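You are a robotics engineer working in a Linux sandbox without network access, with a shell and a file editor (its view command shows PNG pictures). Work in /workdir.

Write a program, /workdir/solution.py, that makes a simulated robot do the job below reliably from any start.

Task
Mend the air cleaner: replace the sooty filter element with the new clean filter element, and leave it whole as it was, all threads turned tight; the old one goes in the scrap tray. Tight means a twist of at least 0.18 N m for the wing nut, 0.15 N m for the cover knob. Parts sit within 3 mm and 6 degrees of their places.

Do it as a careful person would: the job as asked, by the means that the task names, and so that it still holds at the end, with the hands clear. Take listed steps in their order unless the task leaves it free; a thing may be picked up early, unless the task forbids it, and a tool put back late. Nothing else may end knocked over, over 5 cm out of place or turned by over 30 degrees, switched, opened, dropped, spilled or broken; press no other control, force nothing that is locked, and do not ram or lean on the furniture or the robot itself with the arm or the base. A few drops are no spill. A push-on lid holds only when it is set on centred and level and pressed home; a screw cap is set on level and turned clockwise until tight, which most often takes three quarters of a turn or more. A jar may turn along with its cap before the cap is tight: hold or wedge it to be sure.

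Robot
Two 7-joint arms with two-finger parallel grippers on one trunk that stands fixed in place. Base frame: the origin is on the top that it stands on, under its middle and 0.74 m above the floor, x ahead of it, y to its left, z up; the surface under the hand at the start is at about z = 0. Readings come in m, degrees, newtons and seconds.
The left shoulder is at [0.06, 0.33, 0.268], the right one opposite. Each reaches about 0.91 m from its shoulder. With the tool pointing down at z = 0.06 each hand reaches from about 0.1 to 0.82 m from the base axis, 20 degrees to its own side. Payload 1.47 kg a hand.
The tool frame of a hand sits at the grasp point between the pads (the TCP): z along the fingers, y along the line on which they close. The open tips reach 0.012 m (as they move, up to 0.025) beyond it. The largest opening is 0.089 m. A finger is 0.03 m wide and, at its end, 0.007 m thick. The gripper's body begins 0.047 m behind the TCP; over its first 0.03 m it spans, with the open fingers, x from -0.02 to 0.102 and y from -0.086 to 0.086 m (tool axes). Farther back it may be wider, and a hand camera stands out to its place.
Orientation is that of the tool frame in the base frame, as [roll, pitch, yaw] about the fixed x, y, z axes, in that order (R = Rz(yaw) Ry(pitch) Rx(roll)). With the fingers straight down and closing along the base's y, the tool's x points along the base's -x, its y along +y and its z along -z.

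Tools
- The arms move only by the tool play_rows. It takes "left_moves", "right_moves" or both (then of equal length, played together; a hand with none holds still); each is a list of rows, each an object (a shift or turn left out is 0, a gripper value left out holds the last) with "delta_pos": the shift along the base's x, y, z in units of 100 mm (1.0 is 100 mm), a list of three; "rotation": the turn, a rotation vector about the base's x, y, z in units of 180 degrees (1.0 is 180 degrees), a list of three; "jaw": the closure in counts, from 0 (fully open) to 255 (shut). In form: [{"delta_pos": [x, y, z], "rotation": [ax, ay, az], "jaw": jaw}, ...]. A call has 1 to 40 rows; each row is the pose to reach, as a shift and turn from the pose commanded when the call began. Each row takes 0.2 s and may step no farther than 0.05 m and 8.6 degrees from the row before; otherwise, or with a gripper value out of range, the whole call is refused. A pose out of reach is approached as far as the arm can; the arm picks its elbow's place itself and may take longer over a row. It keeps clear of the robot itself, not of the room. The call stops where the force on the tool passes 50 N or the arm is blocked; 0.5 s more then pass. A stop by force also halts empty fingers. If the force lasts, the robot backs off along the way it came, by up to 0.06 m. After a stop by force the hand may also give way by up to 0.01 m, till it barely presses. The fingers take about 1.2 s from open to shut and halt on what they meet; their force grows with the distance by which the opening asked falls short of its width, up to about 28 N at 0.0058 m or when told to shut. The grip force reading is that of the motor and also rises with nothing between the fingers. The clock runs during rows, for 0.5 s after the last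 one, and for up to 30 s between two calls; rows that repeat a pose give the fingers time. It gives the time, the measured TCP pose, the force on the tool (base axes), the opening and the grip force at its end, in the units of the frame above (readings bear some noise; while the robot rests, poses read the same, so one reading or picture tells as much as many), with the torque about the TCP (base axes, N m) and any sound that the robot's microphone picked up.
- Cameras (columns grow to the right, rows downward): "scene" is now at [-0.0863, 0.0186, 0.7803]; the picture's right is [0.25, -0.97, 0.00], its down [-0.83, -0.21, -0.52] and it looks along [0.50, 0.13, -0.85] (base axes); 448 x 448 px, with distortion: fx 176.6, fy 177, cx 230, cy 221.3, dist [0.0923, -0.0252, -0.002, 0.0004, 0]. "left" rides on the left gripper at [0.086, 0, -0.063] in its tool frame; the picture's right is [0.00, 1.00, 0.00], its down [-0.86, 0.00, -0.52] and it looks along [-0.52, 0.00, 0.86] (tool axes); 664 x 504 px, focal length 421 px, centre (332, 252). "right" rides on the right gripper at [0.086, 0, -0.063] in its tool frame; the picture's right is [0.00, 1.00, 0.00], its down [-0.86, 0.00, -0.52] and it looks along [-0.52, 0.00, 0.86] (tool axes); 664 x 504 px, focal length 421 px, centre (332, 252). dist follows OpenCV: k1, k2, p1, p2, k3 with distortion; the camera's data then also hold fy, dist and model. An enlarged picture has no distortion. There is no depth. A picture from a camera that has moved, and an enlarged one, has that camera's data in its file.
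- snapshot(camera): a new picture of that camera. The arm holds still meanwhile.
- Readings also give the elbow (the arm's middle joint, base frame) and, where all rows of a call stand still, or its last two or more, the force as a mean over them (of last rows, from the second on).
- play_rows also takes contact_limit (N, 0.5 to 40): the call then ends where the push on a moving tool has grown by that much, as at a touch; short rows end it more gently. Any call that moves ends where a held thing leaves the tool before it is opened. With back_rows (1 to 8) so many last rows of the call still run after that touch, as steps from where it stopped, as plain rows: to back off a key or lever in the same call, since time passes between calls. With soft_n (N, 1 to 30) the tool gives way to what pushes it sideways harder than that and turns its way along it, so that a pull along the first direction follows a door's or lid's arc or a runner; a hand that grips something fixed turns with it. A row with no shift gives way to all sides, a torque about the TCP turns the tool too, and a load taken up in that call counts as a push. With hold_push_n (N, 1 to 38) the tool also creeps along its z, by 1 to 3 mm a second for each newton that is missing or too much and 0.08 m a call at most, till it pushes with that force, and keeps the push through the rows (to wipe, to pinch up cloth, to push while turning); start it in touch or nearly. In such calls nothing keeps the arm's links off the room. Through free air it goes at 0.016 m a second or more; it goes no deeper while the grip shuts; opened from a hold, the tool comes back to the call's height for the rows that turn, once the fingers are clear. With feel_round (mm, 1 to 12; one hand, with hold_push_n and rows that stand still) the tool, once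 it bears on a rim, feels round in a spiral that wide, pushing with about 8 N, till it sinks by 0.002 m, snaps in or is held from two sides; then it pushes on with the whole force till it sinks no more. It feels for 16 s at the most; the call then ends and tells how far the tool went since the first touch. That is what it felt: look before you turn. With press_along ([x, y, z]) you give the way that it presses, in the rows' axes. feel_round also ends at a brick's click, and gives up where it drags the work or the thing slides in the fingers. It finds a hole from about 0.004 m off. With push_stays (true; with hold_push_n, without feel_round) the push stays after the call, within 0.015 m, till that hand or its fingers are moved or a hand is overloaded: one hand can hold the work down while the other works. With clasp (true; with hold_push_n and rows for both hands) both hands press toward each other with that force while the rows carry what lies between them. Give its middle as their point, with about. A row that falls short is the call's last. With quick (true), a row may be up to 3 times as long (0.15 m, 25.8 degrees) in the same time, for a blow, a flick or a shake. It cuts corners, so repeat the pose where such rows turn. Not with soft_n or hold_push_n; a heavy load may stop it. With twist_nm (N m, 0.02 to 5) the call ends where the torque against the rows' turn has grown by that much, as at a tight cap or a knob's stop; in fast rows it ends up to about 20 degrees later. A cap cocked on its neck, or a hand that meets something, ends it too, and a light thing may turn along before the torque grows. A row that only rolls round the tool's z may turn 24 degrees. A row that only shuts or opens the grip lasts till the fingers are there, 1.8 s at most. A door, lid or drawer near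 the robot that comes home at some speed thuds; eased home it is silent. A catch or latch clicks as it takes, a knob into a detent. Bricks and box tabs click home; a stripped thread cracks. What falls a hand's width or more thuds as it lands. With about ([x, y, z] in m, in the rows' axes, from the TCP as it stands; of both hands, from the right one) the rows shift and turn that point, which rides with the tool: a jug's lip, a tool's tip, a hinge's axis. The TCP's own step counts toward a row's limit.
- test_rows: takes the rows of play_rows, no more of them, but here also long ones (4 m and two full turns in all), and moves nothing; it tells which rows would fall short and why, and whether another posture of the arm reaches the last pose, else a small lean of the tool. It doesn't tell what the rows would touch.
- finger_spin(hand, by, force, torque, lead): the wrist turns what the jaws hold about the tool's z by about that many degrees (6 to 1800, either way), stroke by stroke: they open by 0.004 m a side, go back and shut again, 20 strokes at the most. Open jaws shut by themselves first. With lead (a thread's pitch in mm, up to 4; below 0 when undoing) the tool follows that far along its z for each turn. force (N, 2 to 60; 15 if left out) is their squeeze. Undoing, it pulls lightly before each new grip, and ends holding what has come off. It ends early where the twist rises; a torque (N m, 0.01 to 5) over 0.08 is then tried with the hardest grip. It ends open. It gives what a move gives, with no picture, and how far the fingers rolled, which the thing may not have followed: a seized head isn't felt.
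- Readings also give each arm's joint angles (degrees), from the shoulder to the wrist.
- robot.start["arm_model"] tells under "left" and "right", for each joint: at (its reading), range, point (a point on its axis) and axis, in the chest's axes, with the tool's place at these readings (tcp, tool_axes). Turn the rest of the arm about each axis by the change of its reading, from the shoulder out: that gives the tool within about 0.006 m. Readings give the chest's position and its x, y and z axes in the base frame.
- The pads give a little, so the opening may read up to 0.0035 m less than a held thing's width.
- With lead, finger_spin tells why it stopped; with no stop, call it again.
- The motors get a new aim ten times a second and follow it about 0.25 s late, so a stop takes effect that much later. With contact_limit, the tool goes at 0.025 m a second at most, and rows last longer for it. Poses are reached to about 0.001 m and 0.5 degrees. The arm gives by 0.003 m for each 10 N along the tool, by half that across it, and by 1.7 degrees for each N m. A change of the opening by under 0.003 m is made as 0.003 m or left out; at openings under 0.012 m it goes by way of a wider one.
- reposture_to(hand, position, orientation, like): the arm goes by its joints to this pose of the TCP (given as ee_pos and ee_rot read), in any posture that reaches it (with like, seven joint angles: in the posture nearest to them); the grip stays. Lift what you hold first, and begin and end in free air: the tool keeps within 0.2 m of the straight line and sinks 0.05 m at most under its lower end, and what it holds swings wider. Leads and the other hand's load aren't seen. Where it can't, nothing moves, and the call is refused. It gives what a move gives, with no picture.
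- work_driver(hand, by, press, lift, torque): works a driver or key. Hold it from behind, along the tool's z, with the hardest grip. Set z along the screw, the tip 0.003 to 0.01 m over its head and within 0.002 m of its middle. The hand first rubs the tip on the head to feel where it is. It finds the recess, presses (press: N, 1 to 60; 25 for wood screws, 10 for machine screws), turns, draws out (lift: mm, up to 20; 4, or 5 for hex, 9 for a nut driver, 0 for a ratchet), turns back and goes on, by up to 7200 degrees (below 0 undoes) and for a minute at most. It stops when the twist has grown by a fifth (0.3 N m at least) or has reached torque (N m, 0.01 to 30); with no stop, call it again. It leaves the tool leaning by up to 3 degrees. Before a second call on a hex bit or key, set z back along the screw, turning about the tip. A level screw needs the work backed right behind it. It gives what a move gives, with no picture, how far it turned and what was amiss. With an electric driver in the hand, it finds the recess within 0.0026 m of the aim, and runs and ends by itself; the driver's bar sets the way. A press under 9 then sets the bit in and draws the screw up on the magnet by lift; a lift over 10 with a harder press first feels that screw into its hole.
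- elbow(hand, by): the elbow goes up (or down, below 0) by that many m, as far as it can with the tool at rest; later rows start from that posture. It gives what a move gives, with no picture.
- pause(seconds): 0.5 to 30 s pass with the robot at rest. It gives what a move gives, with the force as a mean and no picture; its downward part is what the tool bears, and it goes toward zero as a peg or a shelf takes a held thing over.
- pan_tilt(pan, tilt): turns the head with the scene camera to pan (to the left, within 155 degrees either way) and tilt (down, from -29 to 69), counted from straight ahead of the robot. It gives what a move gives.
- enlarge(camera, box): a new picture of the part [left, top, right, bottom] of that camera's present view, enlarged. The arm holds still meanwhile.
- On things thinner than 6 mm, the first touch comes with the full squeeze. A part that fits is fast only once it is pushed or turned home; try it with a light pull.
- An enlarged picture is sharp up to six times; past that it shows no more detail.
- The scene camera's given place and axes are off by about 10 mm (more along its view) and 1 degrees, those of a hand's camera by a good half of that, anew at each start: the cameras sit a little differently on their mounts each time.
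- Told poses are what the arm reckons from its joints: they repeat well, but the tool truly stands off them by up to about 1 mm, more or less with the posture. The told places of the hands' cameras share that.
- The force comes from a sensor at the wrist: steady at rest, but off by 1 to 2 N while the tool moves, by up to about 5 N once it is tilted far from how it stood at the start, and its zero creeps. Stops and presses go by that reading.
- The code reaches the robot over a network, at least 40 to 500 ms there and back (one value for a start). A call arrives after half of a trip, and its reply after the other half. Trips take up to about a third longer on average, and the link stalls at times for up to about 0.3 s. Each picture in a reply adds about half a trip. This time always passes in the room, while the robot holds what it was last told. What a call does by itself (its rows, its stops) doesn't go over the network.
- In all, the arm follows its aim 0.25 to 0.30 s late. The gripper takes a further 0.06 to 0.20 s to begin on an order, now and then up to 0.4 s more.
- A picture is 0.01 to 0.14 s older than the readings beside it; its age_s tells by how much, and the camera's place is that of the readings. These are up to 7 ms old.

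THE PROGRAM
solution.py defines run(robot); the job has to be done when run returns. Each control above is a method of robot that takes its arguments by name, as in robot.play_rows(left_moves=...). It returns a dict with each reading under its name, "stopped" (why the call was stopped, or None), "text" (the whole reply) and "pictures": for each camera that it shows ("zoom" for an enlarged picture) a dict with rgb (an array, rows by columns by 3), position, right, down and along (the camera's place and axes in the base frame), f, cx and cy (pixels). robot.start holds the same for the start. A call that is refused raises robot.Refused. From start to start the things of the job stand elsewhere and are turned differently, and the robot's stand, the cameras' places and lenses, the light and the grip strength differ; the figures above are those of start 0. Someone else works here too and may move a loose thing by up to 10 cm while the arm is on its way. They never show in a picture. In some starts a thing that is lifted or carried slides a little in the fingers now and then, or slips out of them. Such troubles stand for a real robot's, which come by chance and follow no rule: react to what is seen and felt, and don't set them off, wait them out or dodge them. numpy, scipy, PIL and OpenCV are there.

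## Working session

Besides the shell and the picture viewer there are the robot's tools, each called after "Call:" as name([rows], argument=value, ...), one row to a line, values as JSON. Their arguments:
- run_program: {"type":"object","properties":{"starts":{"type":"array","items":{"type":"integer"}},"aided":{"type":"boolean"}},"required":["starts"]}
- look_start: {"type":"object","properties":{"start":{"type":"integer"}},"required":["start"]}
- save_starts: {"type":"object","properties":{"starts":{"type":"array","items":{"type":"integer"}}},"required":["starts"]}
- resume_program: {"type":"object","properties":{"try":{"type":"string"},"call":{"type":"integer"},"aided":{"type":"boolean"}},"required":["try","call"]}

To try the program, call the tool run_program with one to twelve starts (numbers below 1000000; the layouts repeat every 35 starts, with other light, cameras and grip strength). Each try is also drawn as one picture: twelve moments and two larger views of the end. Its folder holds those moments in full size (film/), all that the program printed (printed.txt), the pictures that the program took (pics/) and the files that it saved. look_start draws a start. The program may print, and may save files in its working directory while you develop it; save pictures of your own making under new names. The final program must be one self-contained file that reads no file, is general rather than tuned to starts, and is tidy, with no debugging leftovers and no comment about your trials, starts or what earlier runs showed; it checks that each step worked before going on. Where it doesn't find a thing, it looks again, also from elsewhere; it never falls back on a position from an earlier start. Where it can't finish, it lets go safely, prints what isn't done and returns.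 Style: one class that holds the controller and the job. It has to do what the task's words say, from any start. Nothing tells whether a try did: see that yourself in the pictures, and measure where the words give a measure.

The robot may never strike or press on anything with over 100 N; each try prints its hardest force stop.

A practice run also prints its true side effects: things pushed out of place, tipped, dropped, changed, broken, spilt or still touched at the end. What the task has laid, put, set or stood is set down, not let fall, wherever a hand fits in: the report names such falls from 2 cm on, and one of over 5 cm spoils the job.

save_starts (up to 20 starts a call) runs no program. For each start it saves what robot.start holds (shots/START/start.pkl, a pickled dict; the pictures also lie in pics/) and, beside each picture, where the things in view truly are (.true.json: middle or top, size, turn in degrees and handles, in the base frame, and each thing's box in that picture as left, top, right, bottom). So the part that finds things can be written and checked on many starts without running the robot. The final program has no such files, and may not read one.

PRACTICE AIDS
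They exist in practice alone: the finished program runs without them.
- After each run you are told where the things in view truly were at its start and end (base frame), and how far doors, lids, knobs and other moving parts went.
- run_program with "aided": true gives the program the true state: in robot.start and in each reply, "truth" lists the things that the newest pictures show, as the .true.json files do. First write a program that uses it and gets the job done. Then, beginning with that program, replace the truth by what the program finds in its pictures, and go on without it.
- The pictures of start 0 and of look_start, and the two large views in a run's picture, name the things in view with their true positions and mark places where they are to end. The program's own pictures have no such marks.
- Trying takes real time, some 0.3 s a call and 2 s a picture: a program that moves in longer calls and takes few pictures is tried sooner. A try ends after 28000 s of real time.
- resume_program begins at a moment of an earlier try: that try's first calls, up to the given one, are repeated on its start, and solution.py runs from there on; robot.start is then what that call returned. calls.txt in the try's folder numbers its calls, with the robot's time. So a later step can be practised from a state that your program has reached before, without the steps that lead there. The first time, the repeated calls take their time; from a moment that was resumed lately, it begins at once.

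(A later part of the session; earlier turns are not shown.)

View /workdir/pics/s.png

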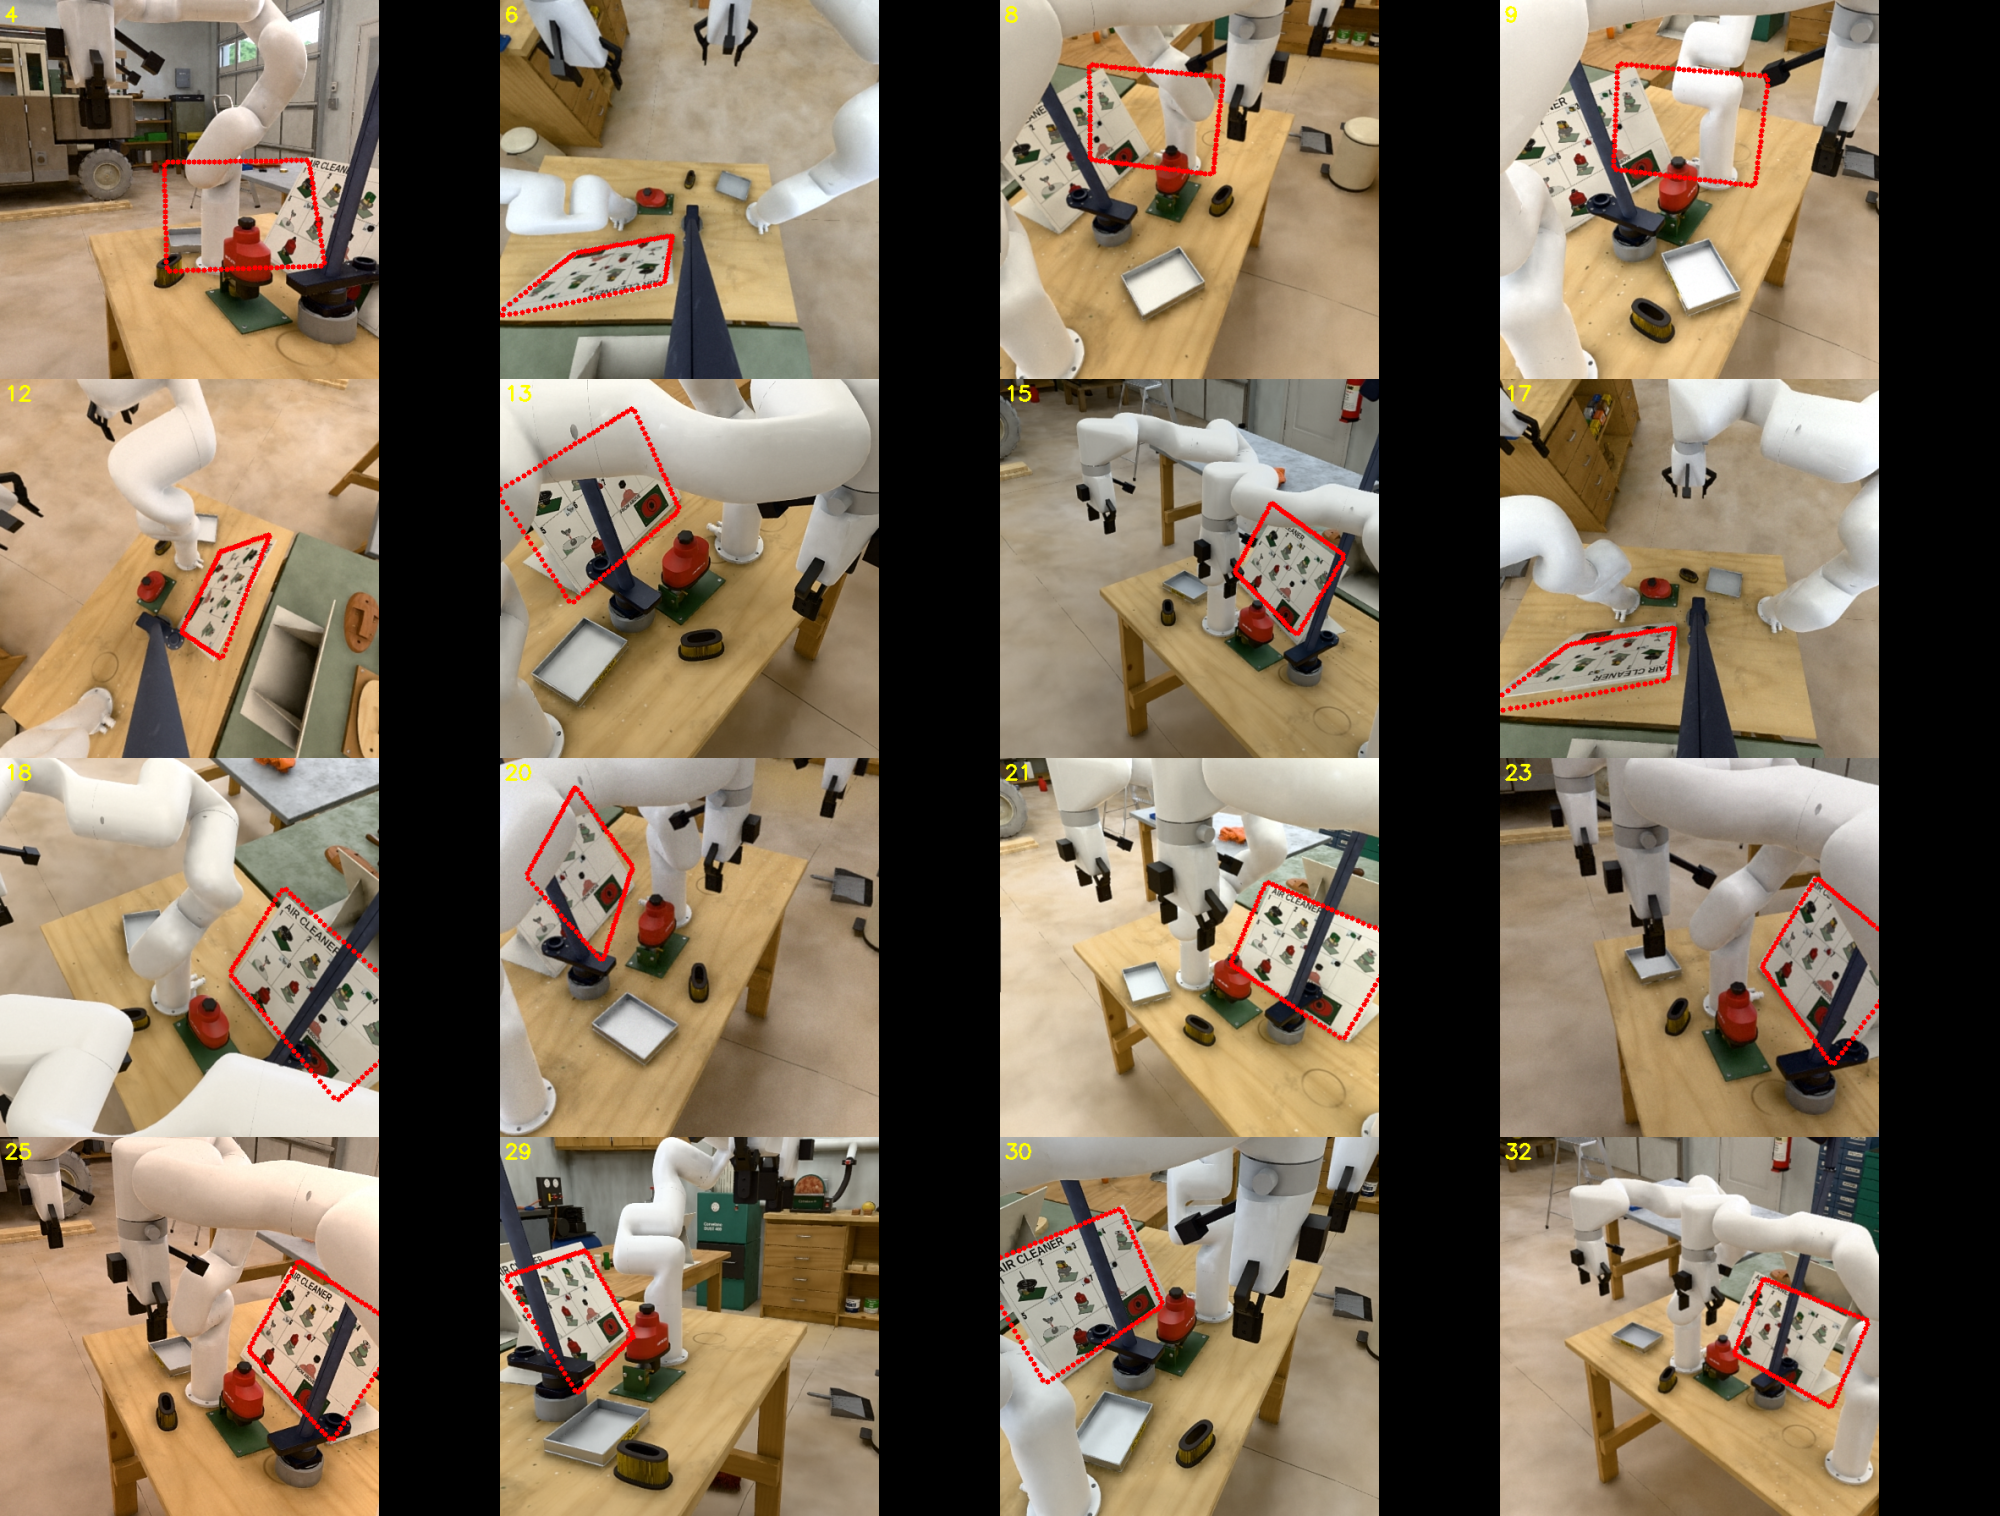

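```bash
cd /workdir && ls && ls src dev && cat dev/build.sh && cat src/00_head.py src/05_parts.py src/10_init.py
```

```text
dev
mont.py
pics
runs
shots
solution.py
src
start0
tab.py
dev:
build.sh
cam0.py
d_survey.py
d_t.py
ev0.py
evl.py
evs.py
kin0.py
lib0.py
logs.py
mk.sh
mock.py
ov.py
ov2.py
sheet.py
shp.py
t1.py
t2.py
t3.py
t4.py
t5.py
t6.py
t7.py
tab2.py
truth.pkl
truth0.pkl

src:
00_head.py
05_parts.py
10_init.py
20_motion.py
30_vision.py
35_edges.py
#!/bin/bash
cat /workdir/src/[0-8]*.py "$@" > /workdir/solution.py
"""Mend the air cleaner: take it apart, swap the filter element and build it up again.

Lengths are in metres and angles in degrees, joint angles in radians. A "station" is a pose of a
hand that points down: x, y, z, yaw and an optional pitch about the line on which the jaws close.
"""
import itertools

import cv2
import numpy as np
from scipy.spatial.transform import Rotation

SIDE = {"left": 1, "right": -1}
OPEN = 0.0888
SAFE_Z = 0.37
AMPLE = 0.025
SCANT = 0.002

# The right arm with its forearm folded down, as rows of balls: link, first and last centre as
# seen from the shoulder, radius, count. The left arm is its mirror image.
ARM_BALLS = (
    (0, (0, 0, -0.225), (0, 0, -0.115), 0.052, 4),
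    (0, (-0.065, 0, -0.235), (-0.065, 0, -0.235), 0.04, 1),
    (1, (0, 0, -0.06), (0, 0.01, 0), 0.053, 2),
    (2, (0, 0.08, -0.005), (0, 0.08, 0.095), 0.061, 3),
    (2, (0, 0.035, 0.12), (0, 0, 0.16), 0.052, 2),
    (3, (0, 0, 0.22), (0.0525, 0, 0.293), 0.054, 3),
    (4, (0.0525, -0.07, 0.293), (0.125, -0.065, 0.205), 0.05, 3),
    (4, (0.13, -0.02, 0.19), (0.13, 0, 0.14), 0.048, 2),
    (5, (0.13, 0, 0.09), (0.13, -0.06, 0.015), 0.04, 3),
    (5, (0.13, -0.055, -0.0495), (0.13, -0.055, -0.0495), 0.044, 1),
    (6, (0.13, 0.005, -0.0495), (0.206, 0, -0.04), 0.046, 3),
    (6, (0.206, 0, -0.085), (0.206, 0, -0.125), 0.043, 2),
)
# The gripper's body and camera in the tool frame: centre and radius.
HAND_BALLS = (
    (0, 0.025, -0.075, 0.032), (0, -0.025, -0.075, 0.032), (0, 0.02, -0.12, 0.039),
    (0, -0.02, -0.12, 0.039), (0.094, 0, -0.08, 0.021), (0.06, 0, -0.11, 0.015),
    (-0.038, 0, -0.1, 0.025),
)
# The camera mast as rounded boxes: centre, half sizes, rounding, lean about y.
MAST = (
    ((0, 0, 0.03), (0, 0, 0.03), 0.055, 0), ((-0.03, 0, 0.095), (0.09, 0.028, 0.01), 0.005, 0),
    ((-0.088, 0, 0.395), (0, 0, 0.31), 0.024, -14.7), ((-0.15, 0, 0.81), (0, 0, 0.02), 0.1, 0),
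)
USUAL_POSTURE = np.radians([0, -10, 0, 115, 0, 70, 0])
POSTURE_SPREAD = np.radians([35, 25, 35, 25, 35, 25, 120])

# What the things look like, each in a frame under its middle with x along its length.
#   size:    length, breadth and height
#   boxes:   rounded boxes that the arms keep clear of, where the size alone is too coarse
#   solids:  bodies lofted through level oval rings (height, half length, half breadth,
#            squareness); some have a hole, six lobes, ragged edges or a pose of their own
#   colours: ovals on which a colour is expected: colour, height, half length, half breadth,
#            squareness and optionally a shift along y
# and how the loose ones are handled.
#   seat:    height of its foot on the cleaner
#   grip:    height of the grasp point over its foot
#   span:    its breadth between the jaws
#   yaws:    the turns of the hand, against the part's own, with which it can be taken
#   period:  the turn after which it looks the same
ELEMENT = {
    "size": (0.1, 0.052, 0.048),
    "solids": ({"rings": ((0, 0.0497, 0.0262, 2.7), (0.002, 0.0497, 0.0262, 2.7))},
               {"rings": ((0.005, 0.042, 0.018, 2.7), (0.04, 0.042, 0.018, 2.7)), "ragged": True},
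               {"rings": ((0.0439, 0.0437, 0.0202, 2.7), (0.0486, 0.0424, 0.0187, 2.7)),
                "hole": (0.0299, 0.0109, 2.7)}),
    "colours": (("dark", 0.047, 0.04, 0.016, 2.7), ("dark", 0.004, 0.045, 0.021, 2.7),
                ("around", 0.0, 0.06, 0.036, 2.7), ("around", 0.047, 0.054, 0.03, 2.7)),
    "seat": 0.078, "grip": 0.056, "span": 0.04, "yaws": (0, 180), "period": 180}
WING = ((-0.0018, 0.0078, 0.0046, 3), (0.0018, 0.0078, 0.0046, 3))
PARTS = {
    "cleaner": {
        "size": (0.17, 0.11, 0.187),
        "boxes": (((0, 0, 0.003), (0.085, 0.055, 0.003), 0.0, 0),
                  ((0, 0, 0.07), (0.04, 0.015, 0.048), 0.025, 0),
                  ((0, 0, 0.15), (0, 0, 0.012), 0.027, 0)),
        "solids": ({"rings": ((0.0055, 0.0847, 0.0548, 60),)},
                   *({"rings": ((0.0092, 0.0042, 0.0042, 2),), "at": (x, y)}
                     for x in (0.0727, -0.0727) for y in (0.0428, -0.0428)),
                   {"rings": ((0.0764, 0.0639, 0.04, 2.7),)},
                   {"rings": ((0.0846, 0.0639, 0.04, 2.7),), "hole": (0.062, 0.0381, 2.7)},
                   {"rings": ((0.078, 0.0289, 0.0104, 2.7), (0.0847, 0.0265, 0.0082, 2.7))}),
        "colours": (("red", 0.09, 0.052, 0.028, 2.7), ("red", 0.125, 0.052, 0.028, 2.7),
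                    ("red", 0.16, 0.022, 0.022, 2), ("base", 0.005, 0.077, 0.048, 9),
                    ("around", 0.0, 0.098, 0.068, 9)),
        "seat": 0.0, "period": 180},
    "leaflet": {
        "size": (0.42, 0.193, 0.265),
        "boxes": (((0, -0.025, 0.132), (0.21, 0.001, 0.15), 0.008, -28),
                  ((0, 0, 0), (0.21, 0.097, 0.003), 0.005, 0),
                  ((0, 0.02, 0.07), (0.13, 0.05, 0.07), 0.005, 0)),
        "solids": ({"rings": ((0, 0.21, 0.15, 60),), "at": (0, -0.025, 0.1325, 0, 0, 62)},),
        "colours": (("paper", 0.002, 0.195, 0.085, 9), ("paper", 0.09, 0.195, 0.001, 9, -0.048),
                    ("paper", 0.18, 0.195, 0.001, 9, 0.0), ("paper", 0.25, 0.195, 0.001, 9, 0.038),
                    ("around", 0.0, 0.235, 0.12, 9)),
        "period": 360},
    "tray": {
        "size": (0.16, 0.12, 0.026),
        "solids": ({"rings": ((0.002, 0.08, 0.06, 60), (0.026, 0.08, 0.06, 60))},),
        "colours": (("pale", 0.004, 0.06, 0.04, 9), ("pale", 0.02, 0.068, 0.048, 9),
                    ("pale", 0.01, 0.03, 0.02, 2), ("around", 0.0, 0.093, 0.073, 9),
                    ("around", 0.026, 0.093, 0.073, 9)),
        "period": 180},
    "new element": ELEMENT,
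    "old element": ELEMENT,
    "sleeve": {
        "size": (0.104, 0.056, 0.041),
        "solids": ({"rings": ((0, 0.052, 0.028, 2.7), (0.041, 0.052, 0.028, 2.7)),
                    "hole": (0.0446, 0.0207, 2.7)},),
        "colours": (("green", 0.04, 0.048, 0.024, 2.7), ("green", 0.01, 0.048, 0.024, 2.7),
                    ("around", 0.0, 0.064, 0.04, 2.7), ("around", 0.04, 0.062, 0.038, 2.7)),
        "seat": 0.082, "grip": 0.049, "span": 0.056, "yaws": (0, 180), "period": 180},
    "plate": {
        "size": (0.1, 0.052, 0.013),
        "solids": ({"rings": ((0.0037, 0.05, 0.026, 2.7),)},
                   {"rings": ((0.0037, 0.012, 0.012, 2), (0.013, 0.012, 0.012, 2))}),
        "colours": (("pale", 0.004, 0.044, 0.021, 2.7), ("dark", 0.01, 0.008, 0.008, 2),
                    ("around", 0.0, 0.06, 0.036, 2.7)),
        "seat": 0.126, "grip": 0.0305, "span": 0.024, "yaws": range(0, 360, 45), "period": 180},
    "nut": {
        "size": (0.04, 0.017, 0.02),
        "solids": ({"rings": ((0, 0.0083, 0.0083, 2), (0.0122, 0.007, 0.007, 2)),
                    "hole": (0.0042, 0.0042, 2)},
                   {"rings": WING, "at": (0.0132, 0, 0.0118, 0, -50, 90)},
                   {"rings": WING, "at": (-0.0132, 0, 0.0118, 180, -50, 90)}),
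        "colours": (("steel", 0.012, 0.0056, 0.0056, 2), ("steel", 0.014, 0.016, 0.0005, 2),
                    ("around", 0.0, 0.028, 0.02, 2)),
        "seat": 0.139, "grip": 0.028, "span": 0.016, "yaws": (0, 180), "period": 180},
    "cover": {
        "size": (0.12, 0.072, 0.089),
        "solids": ({"rings": ((0, 0.0596, 0.0357, 2.7), (0.0532, 0.0596, 0.0357, 2.7),
                              (0.0663, 0.0271, 0.0271, 2), (0.086, 0.0262, 0.0262, 2),
                              (0.089, 0.0246, 0.0246, 2))},),
        "colours": (("red", 0.012, 0.052, 0.028, 2.7), ("red", 0.047, 0.052, 0.028, 2.7),
                    ("red", 0.082, 0.022, 0.022, 2), ("around", 0.0, 0.072, 0.048, 2.7)),
        "seat": 0.078, "grip": 0.092, "span": 0.053, "yaws": range(0, 360, 45), "period": 180},
    "knob": {
        "size": (0.034, 0.031, 0.02),
        "solids": ({"rings": ((0.0077, 0.016, 0.016, 2), (0.0179, 0.016, 0.016, 2),
                              (0.0201, 0.0141, 0.0141, 2)), "lobes": 0.065},),
        "colours": (("dark", 0.018, 0.012, 0.012, 2), ("dark", 0.01, 0.012, 0.012, 2),
                    ("around", 0.014, 0.025, 0.025, 2)),
        "seat": 0.167, "grip": 0.0275, "span": 0.0305, "yaws": range(0, 360, 60), "period": 60},
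}
# Stations of the left hand from which the table is surveyed; the right hand's mirror them.
REST = (0.24, 0.62, 0.46, 25)
OUTLOOKS = ((0.52, 0.14, 0.48, 10), (0.17, 0.0, 0.48, 90))
WORK_AREA = (-0.5, -0.8, 0.8, 0.8)


class AirCleanerJob:
    """Controller for both arms, and the job that it does with them."""

    def __init__(self, robot):
        self.robot = robot
        self.state = dict(robot.start)
        self.random = np.random.default_rng(0)
        self.arms = {}
        self.things = {}
        self.loads = dict.fromkeys(SIDE)
        self.aim = {hand: self.tool(hand) for hand in SIDE}
        self.stack = {}
        self.views = []
        self.lenses = {}
        self.mounts = {}
        self.wood = {}
        self.shapes = {}
        for hand in SIDE:
            self.build_arm(hand)
```

```bash
cd /workdir && cat src/20_motion.py
```

```text
    # ------------------------------------------------------------------ geometry

    @staticmethod
    def wrap(angle, period=360.0):
        return (angle + period / 2) % period - period / 2

    @staticmethod
    def frame(x=0.0, y=0.0, z=0.0, yaw=0.0, pitch=0.0, roll=0.0):
        pose = np.eye(4)
        pose[:3, :3] = Rotation.from_euler("xyz", [roll, pitch, yaw], degrees=True).as_matrix()
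        pose[:3, 3] = x, y, z
        return pose

    @staticmethod
    def numbers_of(pose):
        """The x, y, z, yaw, pitch and roll of a pose."""
        return np.append(pose[:3, 3], Rotation.from_matrix(pose[:3, :3]).as_euler("ZYX", degrees=True))

    @staticmethod
    def apply(pose, points):
        return np.asarray(points) @ pose[:3, :3].T + pose[:3, 3]

    @staticmethod
    def yaw_of(pose):
        return float(np.degrees(np.arctan2(pose[1, 0], pose[0, 0])))

    def tool_frame(self, station):
        return self.frame(*station, roll=180.0)

    @staticmethod
    def tip_reach(width):
        """How far the finger tips reach beyond the grasp point at this opening."""
        return float(np.interp(width, [0.015, 0.03, 0.045, 0.06, 0.075, OPEN],
                               [0.0255, 0.0251, 0.0239, 0.0213, 0.0173, 0.0124]))

    # ------------------------------------------------------------------ model of the arms

    def build_arm(self, hand):
        model, start = self.robot.start["arm_model"][hand], self.robot.start
        chest = np.eye(4)
        chest[:3, :3], chest[:3, 3] = np.transpose(start["chest axes"]), start["chest position"]
        axes = np.array(model["axis"]) @ chest[:3, :3].T
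        axes /= np.linalg.norm(axes, axis=1)[:, None]
        cross = np.cross(np.eye(3), axes[:, None])
        arm = self.arms[hand] = {
            "at": np.radians(model["at"]), "range": np.radians(model["range"]), "axes": axes,
            "points": self.apply(chest, model["point"]), "cross": cross, "cross2": cross @ cross,
            "tcp": self.apply(chest, model["tcp"]),
            "tool": chest[:3, :3] @ np.transpose(model["tool_axes"])}
        arm["range"][1, 0] = max(arm["range"][1, 0], np.radians(-85))
        turns, shifts = self.links(hand, np.radians([[0, 0, 0, 180, 0, 0, 0]]))
        balls = [(link, turns[0, link].T @ (arm["points"][1] + centre * [1, -SIDE[hand], 1]
                                            - shifts[0, link]), radius)
                 for link, first, last, radius, count in ARM_BALLS
                 for centre in np.linspace(first, last, count)]
        arm["link"], arm["centres"], arm["radii"] = (np.array(column) for column in zip(*balls))

    def links(self, hand, postures):
        """Turn and shift of every link, for a batch of postures."""
        arm = self.arms[hand]
        angles = (postures - arm["at"])[:, :, None, None]
        own = np.eye(3) + np.sin(angles) * arm["cross"] + (1 - np.cos(angles)) * arm["cross2"]
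        steps = arm["points"][:, :, None] - own @ arm["points"][:, :, None]
        turns, shifts = np.empty((len(postures), 8, 3, 3)), np.zeros((len(postures), 8, 3))
        turns[:, 0] = np.eye(3)
        for joint in range(7):
            shifts[:, joint + 1] = shifts[:, joint] + (turns[:, joint] @ steps[:, joint])[..., 0]
            turns[:, joint + 1] = turns[:, joint] @ own[:, joint]
        return turns, shifts

    def step_towards(self, hand, postures, stations):
        """The smallest joint motion towards each station, which is the one that the arm takes."""
        arm = self.arms[hand]
        turns, shifts = self.links(hand, postures)
        tcp = turns[:, 7] @ arm["tcp"] + shifts[:, 7]
        axes = (turns[:, :7] @ arm["axes"][:, :, None])[..., 0]
        points = (turns[:, :7] @ arm["points"][:, :, None])[..., 0] + shifts[:, :7]
        jacobian = np.concatenate([np.cross(axes, tcp[:, None] - points), axes], axis=2)
        cos, sin = np.cos(np.radians(stations[:, 3])), np.sin(np.radians(stations[:, 3]))
        wanted = np.zeros((len(postures), 3, 3))
        wanted[:, 0, 0], wanted[:, 0, 1], wanted[:, 2, 2] = cos, sin, -1
        wanted[:, 1, 0], wanted[:, 1, 1] = sin, -cos
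        twist = Rotation.from_matrix(wanted @ (turns[:, 7] @ arm["tool"]).transpose(0, 2, 1))
        error = np.concatenate([stations[:, :3] - tcp, twist.as_rotvec()], axis=1)
        gram = jacobian.transpose(0, 2, 1) @ jacobian + 1e-5 * np.eye(6)
        step = (jacobian @ np.linalg.solve(gram, error[:, :, None]))[..., 0]
        step /= np.maximum(1, np.abs(step).max(axis=1) / 0.7)[:, None]
        return postures + step, np.linalg.norm(error[:, :3], axis=1)

    def postures_at(self, hand, stations, count):
        """Random postures with the elbow up at each station, and the station that each is for."""
        index = np.repeat(np.arange(len(stations)), count)
        goals = np.asarray(stations, float)[index]
        postures = USUAL_POSTURE + POSTURE_SPREAD * self.random.normal(size=(len(goals), 7))
        away = goals[:, :2] - self.arms[hand]["points"][1, :2]
        postures[:, 0] += np.arctan2(away[:, 1], away[:, 0]) * self.arms[hand]["axes"][0, 2]
        for _ in range(14):
            postures, error = self.step_towards(hand, postures, goals)
        postures = self.wrap(postures - USUAL_POSTURE, 2 * np.pi) + USUAL_POSTURE
        low, high = self.arms[hand]["range"].T
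        good = (error < 5e-4) & np.all((postures > low) & (postures < high), axis=1)
        good &= (np.abs(postures[:, 2]) < 1.9) & (postures[:, 3] > 0.4)
        return postures[good], index[good]

    def hand_balls(self, width, load=None):
        """The hand at this opening, with what it holds, as balls in the tool frame."""
        reach, balls = self.tip_reach(width), list(HAND_BALLS)
        for side in (1, -1):
            balls += [(0, side * (0.044 + width / 3), -0.062, 0.017),
                      (0, side * (width / 2 + 0.009), reach - 0.04, 0.019),
                      (0.008, side * (width / 2 + 0.004), reach - 0.011, 0.011),
                      (-0.008, side * (width / 2 + 0.004), reach - 0.011, 0.011)]
        if load:
            name, pose = load
            length, breadth, height = PARTS[name]["size"]
            radius = min(breadth, height + 0.01) / 2
            spread = [np.linspace(radius - half, half - radius, 3 if half > 1.5 * radius else 1)
                      for half in (length / 2, breadth / 2)]
            balls += [(*self.apply(pose, (x, y, min(radius, height / 2))), 1.15 * radius)
                      for x, y in itertools.product(*spread)]
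        return np.array(balls)

    def balls(self, hand, postures, tool_balls):
        arm = self.arms[hand]
        turns, shifts = self.links(hand, postures)
        link = np.concatenate([arm["link"], np.full(len(tool_balls), 7)])
        local = np.concatenate([arm["centres"], tool_balls[:, :3] @ arm["tool"].T + arm["tcp"]])
        centres = np.concatenate([local[link == k] @ turns[:, k].transpose(0, 2, 1)
                                  + shifts[:, k, None] for k in range(8)], axis=1)
        return centres, np.concatenate([arm["radii"], tool_balls[:, 3]]), link

    def balls_now(self, hand, posture=None):
        posture = self.posture(hand) if posture is None else posture
        centres, radii, link = self.balls(hand, posture[None], self.hand_balls(self.width(hand)))
        return centres[0], radii, link

    # ------------------------------------------------------------------ clearance

    def room(self, ignore=()):
        """The mast and all known things as rounded boxes: pose, half sizes, rounding."""
        boxes = [(self.frame(*centre, pitch=lean), half, rounding)
                 for centre, half, rounding, lean in MAST]
        for name, pose in self.things.items():
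            if name not in ignore:
                boxes += [(pose @ self.frame(*centre, roll=lean), half, rounding)
                          for centre, half, rounding, lean in self.boxes_of(name)]
        return boxes

    @staticmethod
    def boxes_of(name):
        if "boxes" in PARTS[name]:
            return PARTS[name]["boxes"]
        length, breadth, height = PARTS[name]["size"]
        return [((0, 0, height / 2), (length / 2, breadth / 2, height / 2), 0.0, 0)]

    @staticmethod
    def box_distance(points, box):
        pose, half, rounding = box
        local = (points - pose[:3, 3].astype(points.dtype)) @ pose[:3, :3].astype(points.dtype)
        outside = np.maximum(np.abs(local) - np.asarray(half, points.dtype), 0)
        return np.sqrt(np.einsum("...i,...i->...", outside, outside)) - rounding

    @staticmethod
    def ball_gaps(centres, radii, others, other_radii):
        squares = (np.einsum("...i,...i->...", centres, centres)[..., None]
                   + np.einsum("...i,...i->...", others, others)[..., None, :]
                   - 2 * centres @ np.swapaxes(others, -1, -2))
        gaps = np.sqrt(np.maximum(squares, 0)) - (radii[:, None] + other_radii).astype(np.float32)
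        return gaps.reshape(len(centres), -1).min(axis=1)

    def clearance(self, hand, postures, tool_balls, ignore=(), other_posture=None):
        """The least gap to the room and the robot in each posture; joint limits count as gaps."""
        centres, radii, link = self.balls(hand, postures, tool_balls)
        centres = centres.astype(np.float32)
        low, high = self.arms[hand]["range"].T
        gaps = np.minimum(postures - low, high - postures) * [0.1, 0.1, 0.1, 0.2, 0.1, 0.1, 0.1]
        gap = gaps.min(axis=1) - 0.002
        moving, far, near = link >= 2, link >= 5, link <= 3
        flat = np.ascontiguousarray(centres[:, moving])
        for box in self.room(ignore):
            gap = np.minimum(gap, (self.box_distance(flat, box) - radii[moving]).min(axis=1))
        limbs = moving & (link < 7)
        gap = np.minimum(gap, (centres[:, limbs, 2] - radii[limbs]).min(axis=1) - 0.1)
        gap = np.minimum(gap, self.ball_gaps(centres[:, far], radii[far],
                                             centres[:, near], radii[near]))
        others, other_radii, _ = self.balls_now(self.other(hand), other_posture)
        return np.minimum(gap, self.ball_gaps(flat, radii[moving], others.astype(np.float32),
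                                              other_radii))

    def rehearse(self, hand, postures, paths, tool_balls, ignore=(), other_posture=None):
        """Follow a batch of paths in thought: the last postures, least gaps and costs."""
        track, jerk = [postures], [np.zeros(len(postures))]
        for begin, end in zip(paths.transpose(1, 0, 2), paths.transpose(1, 0, 2)[1:]):
            count = int(np.ceil(np.abs((end - begin) / [0.035, 0.035, 0.04, 20]).max() - 1e-6))
            for share in np.arange(1, count + 1) / max(count, 1):
                for _ in range(2):
                    postures, error = self.step_towards(hand, postures,
                                                        begin + share * (end - begin))
                swing = np.abs(postures - track[-1])[:, :6].max(axis=1)
                jerk.append(np.maximum(swing / 0.55, error / 0.015))
                track.append(postures)
        gaps = self.clearance(hand, np.concatenate(track), tool_balls, ignore, other_posture)
        gaps = np.minimum(gaps.reshape(len(track), -1), 0.05 * (1 - np.array(jerk)))
        crowding = np.maximum(0, 1 - gaps / AMPLE) ** 2
        return postures, gaps.min(axis=0), 10 * (crowding.mean(axis=0) + crowding.max(axis=0))

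    # ------------------------------------------------------------------ commands

    def call(self, control, **arguments):
        reply = getattr(self.robot, control)(**arguments)
        if "time" in reply:
            self.state.update(reply)
        return reply

    @staticmethod
    def other(hand):
        return "left" if hand == "right" else "right"

    def posture(self, hand):
        return np.radians(self.state[hand + "_joint angles"])

    def width(self, hand):
        return self.state[hand + "_width"]

    def force(self, hand):
        return np.array(self.state[hand + "_wrist_force"])

    def tool(self, hand):
        roll, pitch, yaw = self.state[hand + "_ee_rot"]
        return self.frame(*self.state[hand + "_ee_pos"], yaw, pitch, roll)

    def station(self, hand):
        """The station that the hand was last sent to."""
        aim = self.aim[hand]
        return np.array([*aim[:3, 3], self.yaw_of(aim), -np.degrees(np.arcsin(aim[2, 0]))])

    @staticmethod
    def jaw(width):
        return int(np.clip(round(255 * (1 - width / OPEN)), 0, 255))

    def play(self, hand, steps, **options):
        """Play one row for each (station, opening); tell whether all of them were reached."""
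        for first in range(0, len(steps), 40):
            origin, rows, last = self.aim[hand], [], np.zeros(3)
            for station, width in steps[first:first + 40]:
                pose = self.tool_frame(station)
                turn = Rotation.from_matrix(pose[:3, :3] @ origin[:3, :3].T).as_rotvec() / np.pi
                if np.linalg.norm(turn - last) > 1:
                    turn *= 1 - 2 / np.linalg.norm(turn)
                last = turn
                rows.append({"delta_pos": (10 * (pose[:3, 3] - origin[:3, 3])).tolist(),
                             "rotation": turn.tolist()})
                if width is not None:
                    rows[-1]["jaw"] = self.jaw(width)
            reply = self.call("play_rows", **{hand + "_moves": rows}, **options)
            if reply["stopped"] or "out of reach" in reply["text"]:
                self.aim[hand] = self.tool(hand)
                return False
            self.aim[hand] = pose
        return True

    @staticmethod
    def line(begin, end, width=None, step=0.04, turn=8.0):
        begin, end = (np.append(station, 0.0)[:5] for station in (begin, end))
        span = end - begin
        count = int(np.ceil(max(np.linalg.norm(span[:3]) / step, np.hypot(*span[3:]) / turn, 1)))
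        return [(begin + span * k / count, width) for k in range(1, count + 1)]

    def move(self, hand, station, width=None, step=0.04, **options):
        """Go straight to a station, turning the short way round."""
        here, goal = self.station(hand), np.array(station, float)
        goal[3] = here[3] + self.wrap(goal[3] - here[3])
        return self.play(hand, self.line(here, goal, width, step), **options)

    def move_to_height(self, hand, z, **options):
        goal = self.station(hand)
        goal[2] = z
        return self.move(hand, goal, **options)

    def set_jaws(self, hand, width):
        self.play(hand, [(self.station(hand), width)])
        return self.width(hand)

    def reposture(self, hand, station, posture):
        try:
            reply = self.call("reposture_to", hand=hand, position=np.asarray(station)[:3].tolist(),
                              orientation=[180.0, 0.0, float(self.wrap(station[3]))],
                              like=np.degrees(posture).tolist())
        except self.robot.Refused:
            return False
        self.aim[hand] = self.tool(hand) if reply["stopped"] else self.tool_frame(station)
        return not reply["stopped"]

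    # ------------------------------------------------------------------ planning

    def best_postures(self, hand, options, tool_balls, ignore=(), height=None, other_posture=None):
        """Postures from which the options can be done, best first: option, posture, gap, cost."""
        tops = options[:, 0].copy()
        if height:
            tops[:, 2] = np.maximum(tops[:, 2], height)
        postures, index = self.postures_at(hand, tops, max(12, 120 // len(options)))
        if not len(index):
            return []
        paths = np.concatenate([tops[:, None], options], axis=1)[index]
        _, gaps, costs = self.rehearse(hand, postures, paths, tool_balls, ignore, other_posture)
        costs += 0.5 * np.abs(postures[:, [2, 4, 6]]) @ [1, 1, 0.5]
        return [(index[k], postures[k], gaps[k], costs[k]) for k in np.argsort(costs)
                if gaps[k] > SCANT]

    def best_route(self, hand, options, prices, tool_balls, ignore, lifts, bends):
        """The best way by rows to the start of one of the options: cost, gap, option, path."""
        here, paths, index = self.station(hand)[:4], [], []
        for k, option in enumerate(options):
            short = self.wrap(option[0, 3] - here[3])
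            across = np.array([here[1] - option[0, 1], option[0, 0] - here[0], 0, 0])
            across /= max(np.linalg.norm(across), 0.1)
            for turn, lift, bend in itertools.product(
                    (short, short - np.copysign(360, short)), lifts, bends):
                if abs(turn) < 300:
                    goal = option + [0, 0, 0, here[3] + turn - option[0, 3]]
                    high = np.array([here, (here + goal[0]) / 2 + bend * across, goal[0]])
                    high[:, 2] = max(here[2], goal[0, 2]) + lift
                    paths.append(np.concatenate([[here], high, goal[:1]]))
                    index.append((k, goal))
        paths, goals = np.array(paths), np.array([goal for _, goal in index])
        postures = np.tile(self.posture(hand), (len(paths), 1))
        postures, gaps, costs = self.rehearse(hand, postures, paths, tool_balls)
        _, end_gaps, end_costs = self.rehearse(hand, postures, goals, tool_balls, ignore)
        legs = np.diff(paths, axis=1)
        costs += np.maximum(np.linalg.norm(legs[..., :3], axis=2) / 0.2,
                            np.abs(legs[..., 3]) / 40).sum(axis=1) / 2
        costs += end_costs + np.array([prices[k] for k, _ in index])
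        costs += np.abs(postures[:, [2, 4]]).sum(axis=1)
        gaps = np.minimum(gaps, end_gaps)
        best = np.argmin(costs + 1e3 * (gaps < SCANT))
        return costs[best], gaps[best], index[best][0], paths[best]

    def follow(self, hand, path):
        """Rise, cross and sink along a route."""
        if path[1, 2] > path[0, 2] + 1e-3 and not self.move(hand, path[1]):
            return False
        offset = [0, 0, 0, self.station(hand)[3] - path[1, 3]]
        crossing = self.line(self.station(hand), path[2] + offset) + self.line(path[2] + offset,
                                                                                path[3] + offset)
        if not self.play(hand, crossing):
            return False
        return path[3, 2] < path[4, 2] + 1e-3 or self.move(hand, path[4])

    def change_posture(self, hand, choices, options, tool_balls, height):
        """Go by the joints, above everything on the table, to one of the chosen postures."""
        here = self.station(hand)[:4]
        top = np.array([here[0], here[1], max(here[2], height), here[3]])
        risen, gaps, _ = self.rehearse(hand, self.posture(hand)[None], np.array([[here, top]]),
                                       tool_balls)
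        if gaps[0] > -0.005 and top[2] > here[2] + 1e-3:
            self.move(hand, top)
        start = self.posture(hand)
        choices = sorted(choices[:20], key=lambda c: c[3] + 0.5 * np.abs(c[1] - start).sum())
        for k, posture, _, _ in choices[:6]:
            goal = options[k, 0].copy()
            goal[2] = max(goal[2], height)
            sweep = np.linspace(start, posture, 25)
            if self.station(hand)[2] < height - 0.01 and self.clearance(
                    hand, sweep[2:], tool_balls).min() < SCANT:
                continue
            if self.reposture(hand, goal, posture):
                return True
        return False

    def approach(self, hand, options, width=None, ignore=(), prices=None):
        """Take the hand to the first station of one of the options, each a short path that it has
        to be able to follow from there. Returns the option's number, or None."""
        options = np.array(options, float)
        prices = np.zeros(len(options)) if prices is None else prices
        load = self.loads[hand]
        tool_balls = self.hand_balls(self.width(hand) if width is None else width, load)
        height = SAFE_Z + (max(0.0, load[1][2, 3] - 0.025) if load else 0.0)
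        for attempt in range(4):
            route = self.best_route(hand, options, prices, tool_balls, ignore, (0, 0.06), (0,))
            if route[1] < 0.6 * AMPLE:
                route = self.best_route(hand, options, prices, tool_balls, ignore,
                                        (0, 0.06, 0.15), (0, 0.1, -0.1, 0.2, -0.2))
            cost, gap, k, path = route
            if gap < (0.6 * AMPLE if attempt == 0 else SCANT):
                choices = self.best_postures(hand, options, tool_balls, ignore, height)
                choices = [(*choice[:3], choice[3] + prices[choice[0]]) for choice in choices]
                choices.sort(key=lambda choice: choice[3])
                if choices and (gap < SCANT or choices[0][3] + 7 < cost):
                    if self.change_posture(hand, choices, options, tool_balls, height):
                        continue
                if gap < SCANT:
                    if not choices:
                        return None
                    continue
            if self.follow(hand, path):
                return k
            if self.loads[hand] and self.lost(hand):
                return None
        return None

    def swing_to(self, hand, station):
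        """Take an empty hand to a high station, in a roomy posture."""
        options = np.array([[station]], float)
        tool_balls = self.hand_balls(self.width(hand))
        choices = self.best_postures(hand, options, tool_balls)
        return (self.change_posture(hand, choices, options, tool_balls, SAFE_Z)
                or self.approach(hand, options) is not None)
```

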